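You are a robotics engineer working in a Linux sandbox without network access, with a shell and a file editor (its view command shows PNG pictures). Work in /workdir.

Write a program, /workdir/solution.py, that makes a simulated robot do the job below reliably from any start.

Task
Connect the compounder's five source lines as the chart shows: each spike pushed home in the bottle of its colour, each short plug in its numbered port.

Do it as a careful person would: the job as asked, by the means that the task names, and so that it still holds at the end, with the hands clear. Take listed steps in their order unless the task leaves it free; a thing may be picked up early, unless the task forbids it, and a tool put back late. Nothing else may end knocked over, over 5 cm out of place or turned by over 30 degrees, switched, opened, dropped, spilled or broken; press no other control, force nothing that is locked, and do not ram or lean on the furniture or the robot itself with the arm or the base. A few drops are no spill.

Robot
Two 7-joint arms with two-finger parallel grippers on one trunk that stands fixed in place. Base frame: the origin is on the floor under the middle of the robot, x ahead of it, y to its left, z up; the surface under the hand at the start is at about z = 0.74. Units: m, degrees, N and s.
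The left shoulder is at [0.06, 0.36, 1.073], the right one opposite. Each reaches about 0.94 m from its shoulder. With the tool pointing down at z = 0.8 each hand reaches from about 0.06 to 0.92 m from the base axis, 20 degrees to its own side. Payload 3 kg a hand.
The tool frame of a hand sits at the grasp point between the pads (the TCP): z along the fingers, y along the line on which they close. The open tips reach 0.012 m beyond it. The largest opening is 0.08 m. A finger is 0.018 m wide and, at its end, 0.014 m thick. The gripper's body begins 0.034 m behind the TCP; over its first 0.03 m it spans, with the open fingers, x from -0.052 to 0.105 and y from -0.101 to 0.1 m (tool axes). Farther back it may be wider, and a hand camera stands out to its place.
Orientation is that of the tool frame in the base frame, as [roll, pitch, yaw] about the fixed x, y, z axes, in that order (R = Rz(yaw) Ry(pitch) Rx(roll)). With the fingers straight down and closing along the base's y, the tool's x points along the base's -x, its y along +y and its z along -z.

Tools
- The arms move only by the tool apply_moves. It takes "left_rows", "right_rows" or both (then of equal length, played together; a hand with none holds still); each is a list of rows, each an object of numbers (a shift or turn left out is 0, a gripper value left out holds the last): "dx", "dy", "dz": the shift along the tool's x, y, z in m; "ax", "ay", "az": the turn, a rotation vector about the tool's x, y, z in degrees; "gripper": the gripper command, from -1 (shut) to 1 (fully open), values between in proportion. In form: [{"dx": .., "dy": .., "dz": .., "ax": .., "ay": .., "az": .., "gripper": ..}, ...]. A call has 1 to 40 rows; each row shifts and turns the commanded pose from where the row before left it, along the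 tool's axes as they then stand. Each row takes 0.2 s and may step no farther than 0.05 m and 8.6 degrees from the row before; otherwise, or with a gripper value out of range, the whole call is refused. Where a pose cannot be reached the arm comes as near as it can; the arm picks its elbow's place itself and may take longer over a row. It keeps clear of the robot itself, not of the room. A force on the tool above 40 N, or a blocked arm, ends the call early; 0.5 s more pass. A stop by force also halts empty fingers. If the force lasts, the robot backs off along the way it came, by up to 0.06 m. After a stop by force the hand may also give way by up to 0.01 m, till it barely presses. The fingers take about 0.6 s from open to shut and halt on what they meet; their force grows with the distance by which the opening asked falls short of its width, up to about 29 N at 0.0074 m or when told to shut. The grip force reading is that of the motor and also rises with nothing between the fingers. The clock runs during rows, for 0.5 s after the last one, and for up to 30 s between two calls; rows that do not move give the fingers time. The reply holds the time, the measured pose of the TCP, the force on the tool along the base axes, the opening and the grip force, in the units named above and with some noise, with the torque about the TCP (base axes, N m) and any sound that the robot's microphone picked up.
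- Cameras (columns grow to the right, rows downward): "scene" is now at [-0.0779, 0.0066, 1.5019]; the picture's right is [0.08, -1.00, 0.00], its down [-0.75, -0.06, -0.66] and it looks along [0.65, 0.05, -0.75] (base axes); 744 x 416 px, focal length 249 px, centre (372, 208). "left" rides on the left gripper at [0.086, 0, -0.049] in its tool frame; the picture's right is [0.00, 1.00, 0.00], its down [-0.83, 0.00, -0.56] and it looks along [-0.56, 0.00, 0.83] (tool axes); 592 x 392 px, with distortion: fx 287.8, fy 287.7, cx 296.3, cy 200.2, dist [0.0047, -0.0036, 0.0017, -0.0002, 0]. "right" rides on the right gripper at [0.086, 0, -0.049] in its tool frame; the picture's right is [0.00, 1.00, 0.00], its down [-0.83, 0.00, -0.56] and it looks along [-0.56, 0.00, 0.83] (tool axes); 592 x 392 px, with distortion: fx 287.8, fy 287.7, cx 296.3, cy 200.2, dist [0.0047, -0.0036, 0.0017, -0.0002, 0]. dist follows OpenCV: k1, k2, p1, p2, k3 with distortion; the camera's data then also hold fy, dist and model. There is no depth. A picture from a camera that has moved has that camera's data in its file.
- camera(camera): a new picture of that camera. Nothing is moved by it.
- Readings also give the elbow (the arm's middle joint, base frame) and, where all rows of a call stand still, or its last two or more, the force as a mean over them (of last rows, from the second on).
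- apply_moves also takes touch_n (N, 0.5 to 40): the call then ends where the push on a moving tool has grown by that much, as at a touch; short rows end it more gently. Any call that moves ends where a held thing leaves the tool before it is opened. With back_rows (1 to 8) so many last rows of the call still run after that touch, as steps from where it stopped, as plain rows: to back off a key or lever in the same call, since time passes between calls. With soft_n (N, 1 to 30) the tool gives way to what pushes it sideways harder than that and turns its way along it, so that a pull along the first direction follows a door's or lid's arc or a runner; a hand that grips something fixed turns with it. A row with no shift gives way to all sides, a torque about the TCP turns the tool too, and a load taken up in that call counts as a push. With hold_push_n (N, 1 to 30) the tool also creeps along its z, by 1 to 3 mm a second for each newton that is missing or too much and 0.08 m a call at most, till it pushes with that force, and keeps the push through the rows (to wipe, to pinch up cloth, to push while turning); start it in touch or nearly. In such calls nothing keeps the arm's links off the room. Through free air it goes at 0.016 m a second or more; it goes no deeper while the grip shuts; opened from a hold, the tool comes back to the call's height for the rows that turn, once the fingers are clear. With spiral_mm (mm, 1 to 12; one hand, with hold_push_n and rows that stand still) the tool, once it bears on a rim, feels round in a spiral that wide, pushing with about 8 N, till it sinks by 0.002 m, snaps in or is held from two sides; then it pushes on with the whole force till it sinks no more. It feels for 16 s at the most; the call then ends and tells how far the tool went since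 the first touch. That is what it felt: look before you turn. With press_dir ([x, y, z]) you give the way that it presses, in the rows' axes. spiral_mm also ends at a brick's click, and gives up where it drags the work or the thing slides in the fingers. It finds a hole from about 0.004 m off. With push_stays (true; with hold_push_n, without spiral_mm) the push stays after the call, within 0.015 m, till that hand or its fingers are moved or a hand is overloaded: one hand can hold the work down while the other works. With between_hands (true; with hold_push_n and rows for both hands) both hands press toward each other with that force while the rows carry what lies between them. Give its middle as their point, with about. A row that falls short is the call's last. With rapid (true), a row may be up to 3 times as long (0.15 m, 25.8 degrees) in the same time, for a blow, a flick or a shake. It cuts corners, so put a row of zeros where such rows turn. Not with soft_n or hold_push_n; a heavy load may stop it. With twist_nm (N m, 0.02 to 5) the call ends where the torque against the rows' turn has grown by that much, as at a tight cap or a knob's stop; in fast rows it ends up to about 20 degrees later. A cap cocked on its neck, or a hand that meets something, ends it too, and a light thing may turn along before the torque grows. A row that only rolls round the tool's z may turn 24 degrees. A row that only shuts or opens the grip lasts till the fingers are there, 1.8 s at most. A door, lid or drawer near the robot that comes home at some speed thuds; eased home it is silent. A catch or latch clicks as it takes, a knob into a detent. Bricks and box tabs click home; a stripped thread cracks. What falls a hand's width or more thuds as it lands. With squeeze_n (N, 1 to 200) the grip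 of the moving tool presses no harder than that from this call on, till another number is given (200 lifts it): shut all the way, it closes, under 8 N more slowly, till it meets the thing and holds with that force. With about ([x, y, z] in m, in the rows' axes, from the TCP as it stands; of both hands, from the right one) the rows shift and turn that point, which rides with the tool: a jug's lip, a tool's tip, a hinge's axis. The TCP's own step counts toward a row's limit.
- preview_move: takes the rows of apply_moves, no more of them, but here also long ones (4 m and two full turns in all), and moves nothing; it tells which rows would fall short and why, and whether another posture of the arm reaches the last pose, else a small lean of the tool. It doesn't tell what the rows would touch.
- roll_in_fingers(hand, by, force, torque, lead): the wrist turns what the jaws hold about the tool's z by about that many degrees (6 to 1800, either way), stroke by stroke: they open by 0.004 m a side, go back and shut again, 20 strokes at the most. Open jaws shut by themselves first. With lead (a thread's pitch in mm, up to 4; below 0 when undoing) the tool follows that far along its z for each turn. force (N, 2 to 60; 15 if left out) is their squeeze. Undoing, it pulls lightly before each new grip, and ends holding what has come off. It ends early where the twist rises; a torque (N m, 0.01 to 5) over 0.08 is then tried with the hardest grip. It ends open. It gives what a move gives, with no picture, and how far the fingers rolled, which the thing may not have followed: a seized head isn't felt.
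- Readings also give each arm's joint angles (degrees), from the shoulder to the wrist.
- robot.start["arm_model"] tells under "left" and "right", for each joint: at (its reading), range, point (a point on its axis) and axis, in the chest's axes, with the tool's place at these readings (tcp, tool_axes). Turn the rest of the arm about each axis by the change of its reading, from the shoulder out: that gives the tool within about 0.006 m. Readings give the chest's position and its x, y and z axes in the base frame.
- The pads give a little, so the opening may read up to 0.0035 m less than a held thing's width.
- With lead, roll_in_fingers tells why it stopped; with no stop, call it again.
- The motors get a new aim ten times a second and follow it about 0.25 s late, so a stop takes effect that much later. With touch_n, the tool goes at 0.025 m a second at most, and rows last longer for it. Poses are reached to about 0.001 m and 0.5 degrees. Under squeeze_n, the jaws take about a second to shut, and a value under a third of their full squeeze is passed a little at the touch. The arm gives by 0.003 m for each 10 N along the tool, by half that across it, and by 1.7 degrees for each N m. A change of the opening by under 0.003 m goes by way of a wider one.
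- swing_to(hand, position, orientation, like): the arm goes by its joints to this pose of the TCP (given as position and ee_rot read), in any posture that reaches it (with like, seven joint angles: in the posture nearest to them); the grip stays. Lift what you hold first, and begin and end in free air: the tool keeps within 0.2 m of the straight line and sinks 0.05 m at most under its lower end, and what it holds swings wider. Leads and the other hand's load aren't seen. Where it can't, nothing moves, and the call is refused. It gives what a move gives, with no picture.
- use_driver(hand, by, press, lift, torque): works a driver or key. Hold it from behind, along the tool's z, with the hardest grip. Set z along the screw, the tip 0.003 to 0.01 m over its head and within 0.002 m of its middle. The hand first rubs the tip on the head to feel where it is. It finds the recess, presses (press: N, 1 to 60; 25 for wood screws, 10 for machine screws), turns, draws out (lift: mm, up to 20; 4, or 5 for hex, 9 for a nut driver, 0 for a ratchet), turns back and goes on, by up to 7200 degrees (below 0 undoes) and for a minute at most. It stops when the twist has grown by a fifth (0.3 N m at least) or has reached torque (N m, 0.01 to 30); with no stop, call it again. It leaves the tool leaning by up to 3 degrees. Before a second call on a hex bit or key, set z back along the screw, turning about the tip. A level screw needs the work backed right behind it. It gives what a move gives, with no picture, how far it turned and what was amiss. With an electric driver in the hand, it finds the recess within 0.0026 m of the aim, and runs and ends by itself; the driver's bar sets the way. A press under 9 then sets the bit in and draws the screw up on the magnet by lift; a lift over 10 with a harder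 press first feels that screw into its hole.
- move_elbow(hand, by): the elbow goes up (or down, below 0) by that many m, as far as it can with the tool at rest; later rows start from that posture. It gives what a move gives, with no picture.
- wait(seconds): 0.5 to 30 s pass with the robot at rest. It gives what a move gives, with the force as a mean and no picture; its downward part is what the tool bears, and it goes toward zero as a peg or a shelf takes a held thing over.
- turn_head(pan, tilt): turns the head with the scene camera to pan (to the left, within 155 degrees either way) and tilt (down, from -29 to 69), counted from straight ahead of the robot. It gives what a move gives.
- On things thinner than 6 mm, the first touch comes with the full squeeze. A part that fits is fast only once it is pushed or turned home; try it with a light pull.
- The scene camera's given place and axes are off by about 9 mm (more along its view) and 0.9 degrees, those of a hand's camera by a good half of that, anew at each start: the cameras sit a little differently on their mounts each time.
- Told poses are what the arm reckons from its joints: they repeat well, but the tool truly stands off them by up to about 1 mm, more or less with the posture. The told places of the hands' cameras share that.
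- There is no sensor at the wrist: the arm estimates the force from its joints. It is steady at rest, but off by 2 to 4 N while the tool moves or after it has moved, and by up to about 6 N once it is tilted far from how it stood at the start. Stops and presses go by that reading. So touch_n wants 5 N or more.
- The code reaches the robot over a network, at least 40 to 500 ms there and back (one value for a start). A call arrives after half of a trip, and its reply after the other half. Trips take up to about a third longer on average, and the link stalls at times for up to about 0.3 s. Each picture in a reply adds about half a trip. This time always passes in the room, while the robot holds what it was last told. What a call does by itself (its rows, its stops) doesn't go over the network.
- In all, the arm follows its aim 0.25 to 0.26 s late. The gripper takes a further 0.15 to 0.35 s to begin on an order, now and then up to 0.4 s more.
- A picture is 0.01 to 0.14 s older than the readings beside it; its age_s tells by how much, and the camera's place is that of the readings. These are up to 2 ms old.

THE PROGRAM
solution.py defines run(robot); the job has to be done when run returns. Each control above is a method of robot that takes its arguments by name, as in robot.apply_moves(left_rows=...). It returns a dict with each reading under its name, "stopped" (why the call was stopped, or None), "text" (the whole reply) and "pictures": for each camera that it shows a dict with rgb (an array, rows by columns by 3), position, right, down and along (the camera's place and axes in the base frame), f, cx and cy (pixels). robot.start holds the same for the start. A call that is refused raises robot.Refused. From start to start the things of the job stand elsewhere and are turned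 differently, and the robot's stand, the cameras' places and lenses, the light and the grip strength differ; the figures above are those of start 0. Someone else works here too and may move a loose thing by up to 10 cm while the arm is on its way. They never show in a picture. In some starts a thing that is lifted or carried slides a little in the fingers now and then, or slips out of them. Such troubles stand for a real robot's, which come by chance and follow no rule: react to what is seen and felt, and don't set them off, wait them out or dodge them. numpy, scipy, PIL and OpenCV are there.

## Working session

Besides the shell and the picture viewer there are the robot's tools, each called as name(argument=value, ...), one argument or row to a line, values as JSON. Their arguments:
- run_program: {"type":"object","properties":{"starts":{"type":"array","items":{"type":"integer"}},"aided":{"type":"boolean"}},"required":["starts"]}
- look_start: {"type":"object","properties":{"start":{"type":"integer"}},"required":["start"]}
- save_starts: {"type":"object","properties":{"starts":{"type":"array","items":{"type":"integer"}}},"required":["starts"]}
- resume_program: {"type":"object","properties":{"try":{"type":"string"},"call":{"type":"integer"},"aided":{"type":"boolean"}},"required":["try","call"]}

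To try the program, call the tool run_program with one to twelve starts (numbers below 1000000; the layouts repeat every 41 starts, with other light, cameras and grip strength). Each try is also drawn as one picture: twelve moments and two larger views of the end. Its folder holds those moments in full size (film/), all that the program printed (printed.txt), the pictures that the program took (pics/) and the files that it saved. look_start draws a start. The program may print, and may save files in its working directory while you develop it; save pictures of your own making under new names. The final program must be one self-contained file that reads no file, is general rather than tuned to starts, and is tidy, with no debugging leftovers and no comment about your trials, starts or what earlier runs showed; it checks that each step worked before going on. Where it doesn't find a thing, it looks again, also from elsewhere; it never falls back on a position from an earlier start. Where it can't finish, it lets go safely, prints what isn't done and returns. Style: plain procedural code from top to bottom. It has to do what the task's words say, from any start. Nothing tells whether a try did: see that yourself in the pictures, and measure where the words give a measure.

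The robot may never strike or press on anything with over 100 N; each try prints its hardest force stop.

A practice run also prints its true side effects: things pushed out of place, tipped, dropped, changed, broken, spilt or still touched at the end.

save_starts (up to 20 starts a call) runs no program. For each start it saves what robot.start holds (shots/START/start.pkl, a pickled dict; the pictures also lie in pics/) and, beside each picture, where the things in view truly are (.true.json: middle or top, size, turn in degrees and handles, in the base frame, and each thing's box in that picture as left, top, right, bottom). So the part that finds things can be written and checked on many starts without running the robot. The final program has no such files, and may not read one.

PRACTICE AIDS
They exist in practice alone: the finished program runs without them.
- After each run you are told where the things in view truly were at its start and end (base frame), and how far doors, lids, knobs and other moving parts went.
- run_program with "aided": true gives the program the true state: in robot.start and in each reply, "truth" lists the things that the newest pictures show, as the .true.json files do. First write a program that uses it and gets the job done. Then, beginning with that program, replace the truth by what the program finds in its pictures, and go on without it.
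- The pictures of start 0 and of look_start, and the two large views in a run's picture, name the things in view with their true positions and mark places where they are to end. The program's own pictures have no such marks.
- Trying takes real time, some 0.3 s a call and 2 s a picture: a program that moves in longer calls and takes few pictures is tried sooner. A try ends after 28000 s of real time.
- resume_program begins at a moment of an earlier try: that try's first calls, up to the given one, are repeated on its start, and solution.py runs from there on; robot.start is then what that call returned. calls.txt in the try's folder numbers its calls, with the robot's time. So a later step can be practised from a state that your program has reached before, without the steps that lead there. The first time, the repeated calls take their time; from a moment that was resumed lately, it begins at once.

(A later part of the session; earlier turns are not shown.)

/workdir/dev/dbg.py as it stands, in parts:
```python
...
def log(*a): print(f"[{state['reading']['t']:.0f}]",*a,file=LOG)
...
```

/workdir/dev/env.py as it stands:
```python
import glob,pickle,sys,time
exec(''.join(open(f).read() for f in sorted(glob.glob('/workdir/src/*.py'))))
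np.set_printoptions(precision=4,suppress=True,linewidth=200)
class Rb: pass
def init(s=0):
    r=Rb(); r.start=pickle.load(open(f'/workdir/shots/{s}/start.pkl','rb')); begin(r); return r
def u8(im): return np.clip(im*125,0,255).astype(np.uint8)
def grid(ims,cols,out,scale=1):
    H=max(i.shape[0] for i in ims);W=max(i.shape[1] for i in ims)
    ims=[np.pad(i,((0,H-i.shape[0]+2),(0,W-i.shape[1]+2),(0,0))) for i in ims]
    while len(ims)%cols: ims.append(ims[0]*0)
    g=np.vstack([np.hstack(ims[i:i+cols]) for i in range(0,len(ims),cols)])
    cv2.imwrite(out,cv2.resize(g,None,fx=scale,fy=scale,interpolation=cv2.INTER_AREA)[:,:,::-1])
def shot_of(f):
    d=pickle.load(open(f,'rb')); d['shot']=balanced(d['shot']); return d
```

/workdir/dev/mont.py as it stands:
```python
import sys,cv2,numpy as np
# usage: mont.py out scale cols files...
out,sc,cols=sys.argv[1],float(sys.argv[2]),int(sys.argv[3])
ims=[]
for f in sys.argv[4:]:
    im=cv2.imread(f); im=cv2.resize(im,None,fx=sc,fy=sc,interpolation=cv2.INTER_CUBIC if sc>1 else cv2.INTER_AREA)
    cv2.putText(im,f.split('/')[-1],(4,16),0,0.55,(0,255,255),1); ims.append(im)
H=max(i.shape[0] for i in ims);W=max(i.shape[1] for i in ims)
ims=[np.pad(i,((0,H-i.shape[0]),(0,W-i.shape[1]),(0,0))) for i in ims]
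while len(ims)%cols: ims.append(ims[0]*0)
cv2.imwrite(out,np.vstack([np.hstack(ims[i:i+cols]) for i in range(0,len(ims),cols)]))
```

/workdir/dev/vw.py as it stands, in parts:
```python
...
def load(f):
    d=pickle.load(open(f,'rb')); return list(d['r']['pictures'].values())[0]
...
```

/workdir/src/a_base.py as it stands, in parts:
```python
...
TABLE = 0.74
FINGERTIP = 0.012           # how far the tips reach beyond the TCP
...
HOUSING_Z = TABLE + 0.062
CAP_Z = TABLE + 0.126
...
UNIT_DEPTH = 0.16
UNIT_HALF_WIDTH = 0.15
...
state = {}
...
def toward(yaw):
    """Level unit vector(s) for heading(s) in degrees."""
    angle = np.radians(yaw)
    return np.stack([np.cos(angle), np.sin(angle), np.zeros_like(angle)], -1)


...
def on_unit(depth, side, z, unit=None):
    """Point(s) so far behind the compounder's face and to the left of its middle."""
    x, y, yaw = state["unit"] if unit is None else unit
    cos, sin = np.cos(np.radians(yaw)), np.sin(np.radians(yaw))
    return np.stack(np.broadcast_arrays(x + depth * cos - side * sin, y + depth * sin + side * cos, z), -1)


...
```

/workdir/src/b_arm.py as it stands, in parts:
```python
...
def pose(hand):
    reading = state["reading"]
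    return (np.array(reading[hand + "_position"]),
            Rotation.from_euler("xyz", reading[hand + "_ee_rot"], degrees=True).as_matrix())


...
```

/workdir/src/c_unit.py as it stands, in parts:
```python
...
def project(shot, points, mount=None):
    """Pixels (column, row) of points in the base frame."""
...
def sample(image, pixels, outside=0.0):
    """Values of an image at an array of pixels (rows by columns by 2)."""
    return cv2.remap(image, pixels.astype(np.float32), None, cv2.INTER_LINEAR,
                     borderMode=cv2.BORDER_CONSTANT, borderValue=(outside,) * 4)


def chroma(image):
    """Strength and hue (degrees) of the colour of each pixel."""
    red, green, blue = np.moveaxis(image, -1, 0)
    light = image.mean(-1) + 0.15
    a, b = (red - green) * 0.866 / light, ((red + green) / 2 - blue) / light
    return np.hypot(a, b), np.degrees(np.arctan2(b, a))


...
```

View /workdir/v/a.png

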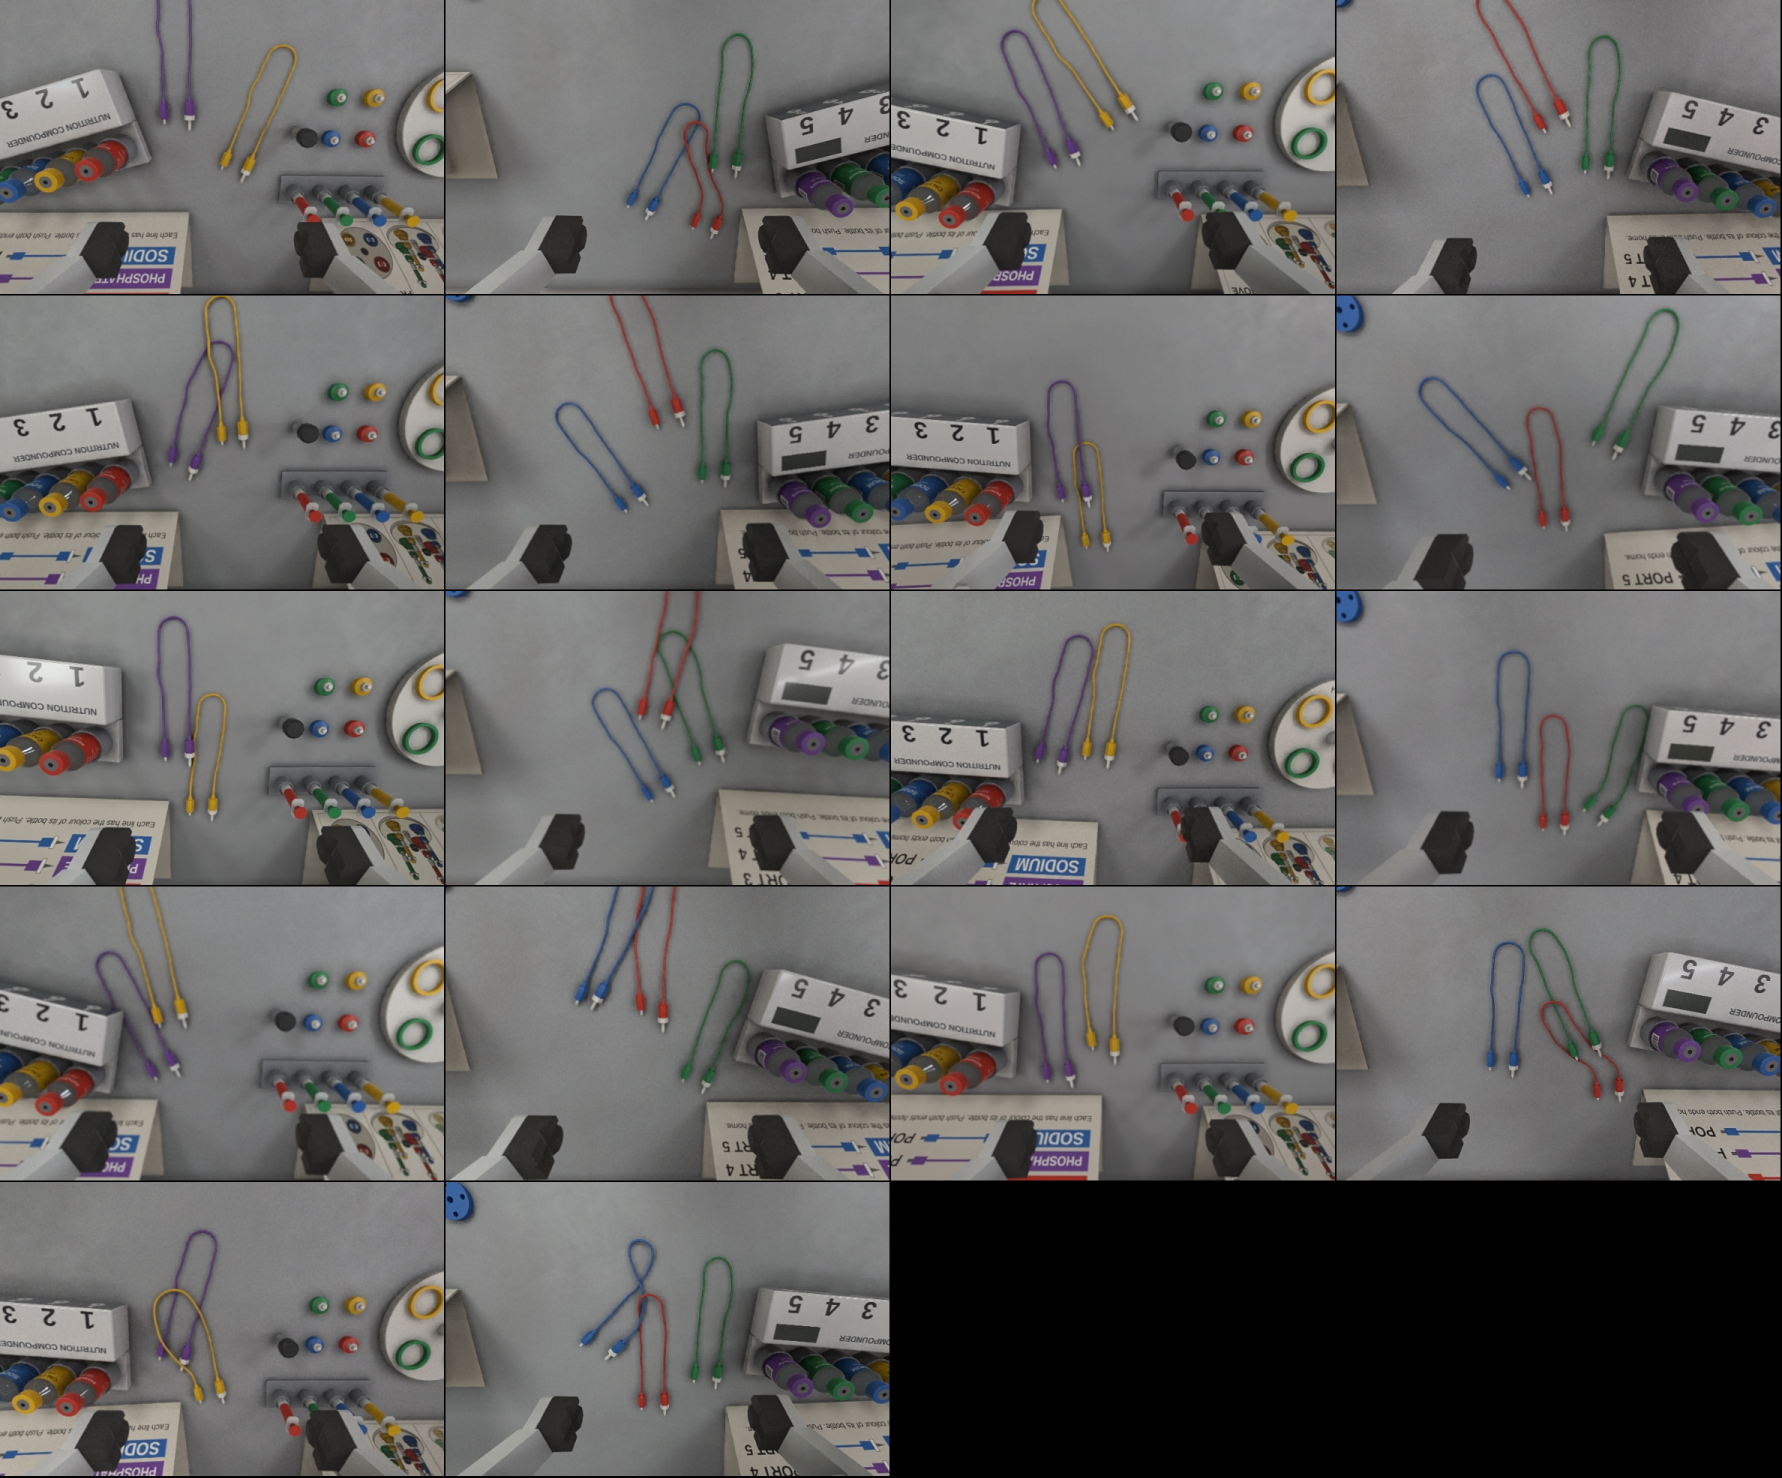

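```bash
cd /workdir && ls runs/013_start0/pics runs/014_start0/pics; python dev/mont.py v/b.png 1.0 3 runs/013_start0/pics/*right.png runs/015_start0/pics/{307_left,331_left,357_right,359_right}.png runs/015_start0/pics/362_scene.png
```

```text
runs/013_start0/pics:
102_scene.json
102_scene.png
107_scene.json
107_scene.png
146_scene.json
146_scene.png
162_scene.json
162_scene.png
198_scene.json
198_scene.png
218_right.json
218_right.png
221_scene.json
221_scene.png

runs/014_start0/pics:
226_scene.json
226_scene.png
242_right.json
242_right.png
243_scene.json
243_scene.png
267_right.json
267_right.png
268_scene.json
268_scene.png
292_left.json
292_left.png
293_scene.json
293_scene.png
300_scene.json
300_scene.png
```

View /workdir/v/b.png

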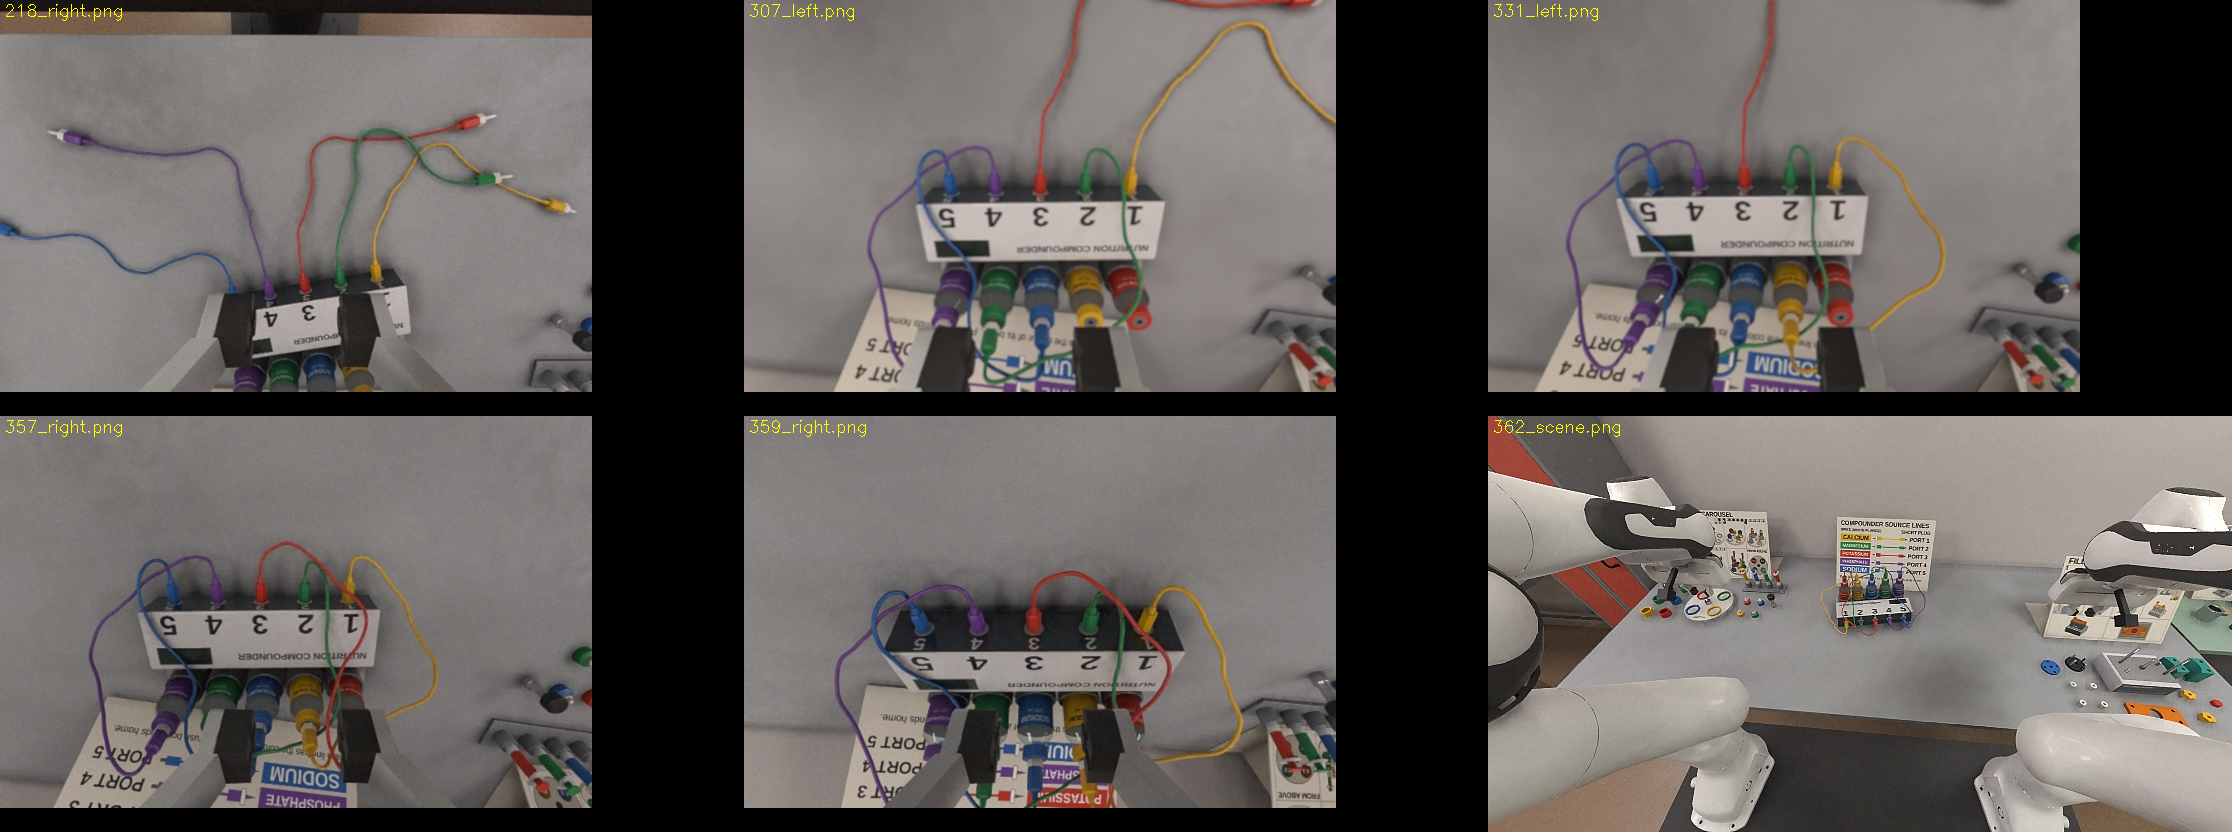

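```bash
cd /workdir && python - <<'E'
import pickle,json,glob
for s in (0,2,17):
    t=json.load(open(glob.glob(f'shots/{s}/pics/*scene*.true.json')[0]))
    t=t if isinstance(t,list) else t.get('things',t)
    print(s,[(x['name'],x['centre'],x.get('size')) for x in t if 'line' not in x['name']][:60 if s==0 else 0])
    print([x for x in t if 'chart' in x['name'] or 'card' in x['name']])
E
cat > src/d_map.py <<'E'


# ---------------------------------------------------------------- map of the table

def map_points():
    """Base-frame places of the map's cells, at the height of a lying cable."""
    x, y = np.meshgrid(np.arange(MAP_SHAPE[0]), np.arange(MAP_SHAPE[1]), indexing="ij")
    return np.stack([MAP_ORIGIN[0] + x * CELL, MAP_ORIGIN[1] + y * CELL, np.full(MAP_SHAPE, TABLE + 0.003)], -1)


def on_map(layer, points):
    """Values of a map layer at points; the map's border stands for all beyond it."""
    cells = np.clip(np.rint((points[..., :2] - MAP_ORIGIN) / CELL).astype(int), 0, np.subtract(MAP_SHAPE, 1))
    return layer[cells[..., 0], cells[..., 1]]


def distance_to(mask):
    return cv2.distanceTransform((~mask).astype(np.uint8), cv2.DIST_L2, cv2.DIST_MASK_PRECISE) * CELL


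def table_in_view(shot):
    """Which pixels of a hand's picture may show the table: not the fingers, the compounder or the chart."""
    free = np.ones(shot["image"].shape[:2], np.uint8)
    position, orientation = shot["tool"]
    free[int(project(shot, position + orientation @ [0.011, 0.0, FINGERTIP + 0.002])[1]):] = 0
    behind = (*on_unit(0.22, 0.0, 0.0)[:2], 0.0)
    for depths, half_width, top, frame in (((-0.002, 0.09), UNIT_HALF_WIDTH + 0.002, HOUSING_Z + 0.002, None),
                                           ((0.09, UNIT_DEPTH), UNIT_HALF_WIDTH - 0.01, CAP_Z + 0.003, None),
                                           ((-0.01, 0.06), UNIT_HALF_WIDTH, TABLE + 0.2, behind)):
        corners = on_unit(*np.meshgrid(depths, [-half_width, half_width], [TABLE, top]), frame).reshape(-1, 3)
        cv2.fillConvexPoly(free, cv2.convexHull(np.rint(project(shot, corners)).astype(np.int32)), 0)
    return free
E
python - <<'E'
exec(open('dev/env.py').read())
CELL=0.002; MAP_ORIGIN=np.array([0.1,-0.9]); MAP_SHAPE=(500,900)
init(0)
ims=[]
for s,i in ((0,6),(17,13),(2,7),(10,6),(16,13),(6,14)):
    fs=sorted(glob.glob(f'runs/017_start{s}/s*.pkl'))
    d=shot_of(fs[i]); sh=d['shot']; state.update(unit=d['unit'],mount=d['mount'],reading=d['reading']); sh['tool']=pose(sh['camera'])
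    free=table_in_view(sh)
    im=u8(sh['image']); im[free==0]//=2
    st=chroma(cv2.GaussianBlur(sh['image'],(0,0),0.7))[0]
    L=np.log(cv2.GaussianBlur(sh['image'].mean(2),(0,0),1.2)+0.05); g=np.hypot(*np.gradient(L))
    ims+= [im, cv2.applyColorMap(np.clip(st*400,0,255).astype(np.uint8),cv2.COLORMAP_JET)[:,:,::-1], cv2.applyColorMap(np.clip(g*3200,0,255).astype(np.uint8),cv2.COLORMAP_JET)[:,:,::-1]]
grid(ims,3,'v/a.png',0.8)
E
```

```text
0 [('potassium bottle', [0.688, 0.152, 0.814], [0.044, 0.044, 0.104])]
[]
2 []
[]
17 []
[]
```

View /workdir/v/a.png

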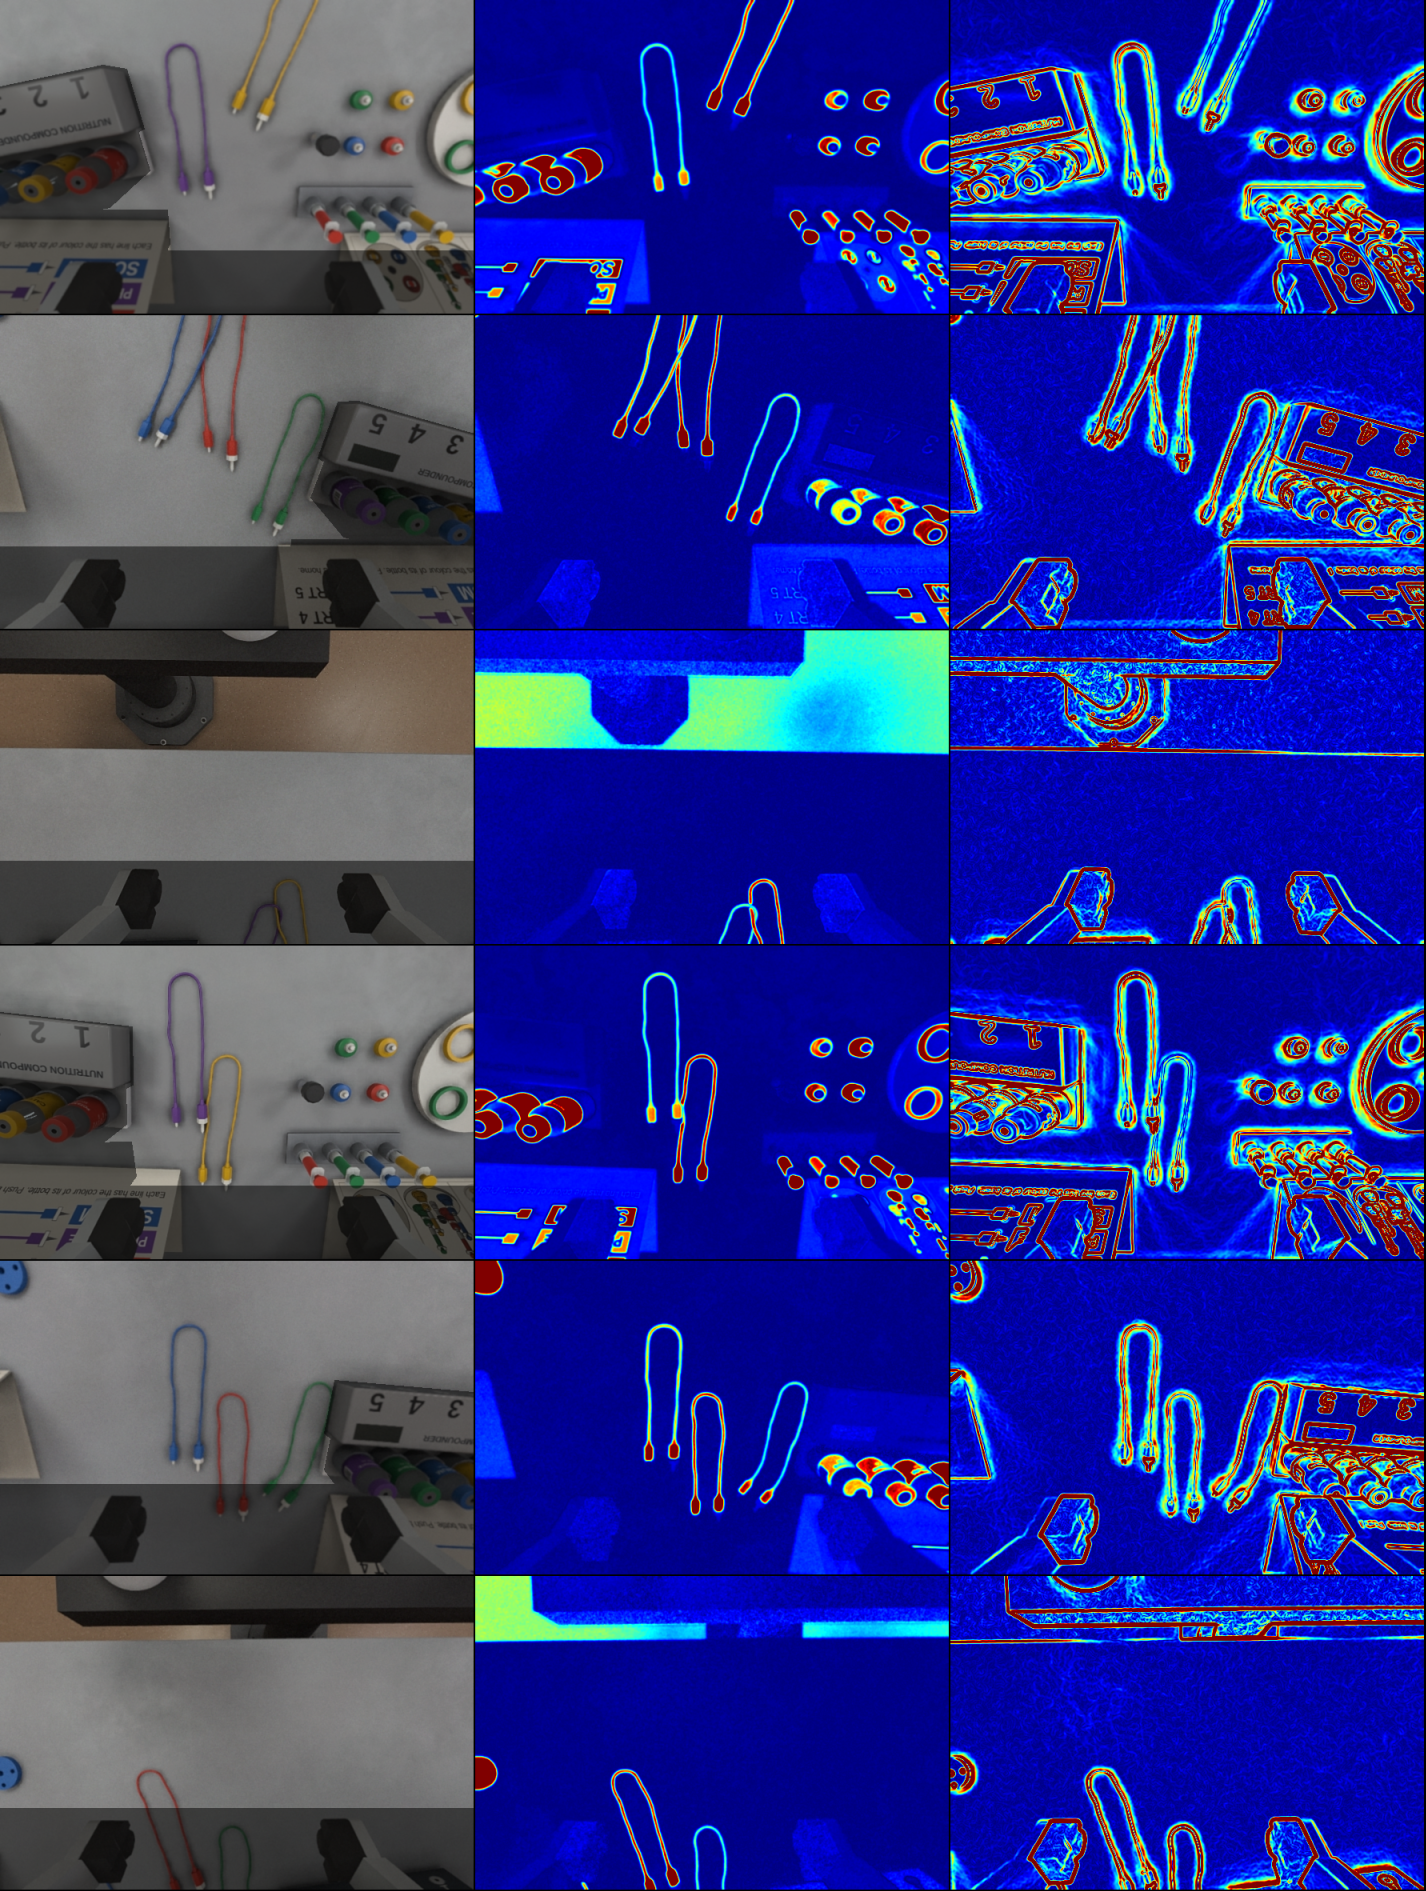

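```bash
cd /workdir && python - <<'E'
exec(open('dev/env.py').read())
init(0)
ims=[]
for s in (0,2,6,10,17,19):
    fs=sorted(glob.glob(f'runs/017_start{s}/s*.pkl'))
    for i,cols in ((6,('yellow','purple')),(13,('red','green','blue'))):
        d=shot_of(fs[i]); sh=d['shot']; state.update(unit=d['unit'],mount=d['mount'],reading=d['reading'])
        for c in cols:
            for kind in ('plug','spike'):
                t=[t for t in d['truth'] if t['name']==f'{c} line {kind}']
                if not t: ims.append(np.zeros((200,120,3),np.uint8)); continue
                t=t[0]; h=(t['yaw']+180)%180-90
                a,b=np.meshgrid(np.arange(0.05,-0.05,-0.0005),np.arange(0.03,-0.03,-0.0005),indexing='ij')
                P=np.array(t['centre'])-toward(h)*(0.004 if kind=='plug' else 0.013)+a[...,None]*toward(h)+b[...,None]*toward(h+90)
                im=u8(sample(sh['image'],project(sh,P))); im[100,::4]=255; im[::4,60]=255; im[73,::4]=255; im[127,::4]=255
                ims.append(im)
grid(ims,15,'v/a.png',1.0)
E
python dev/mont.py v/b.png 1.0 3 $(ls runs/009_start0/pics/*left.png | head -3)
```

```text
(no output)
```

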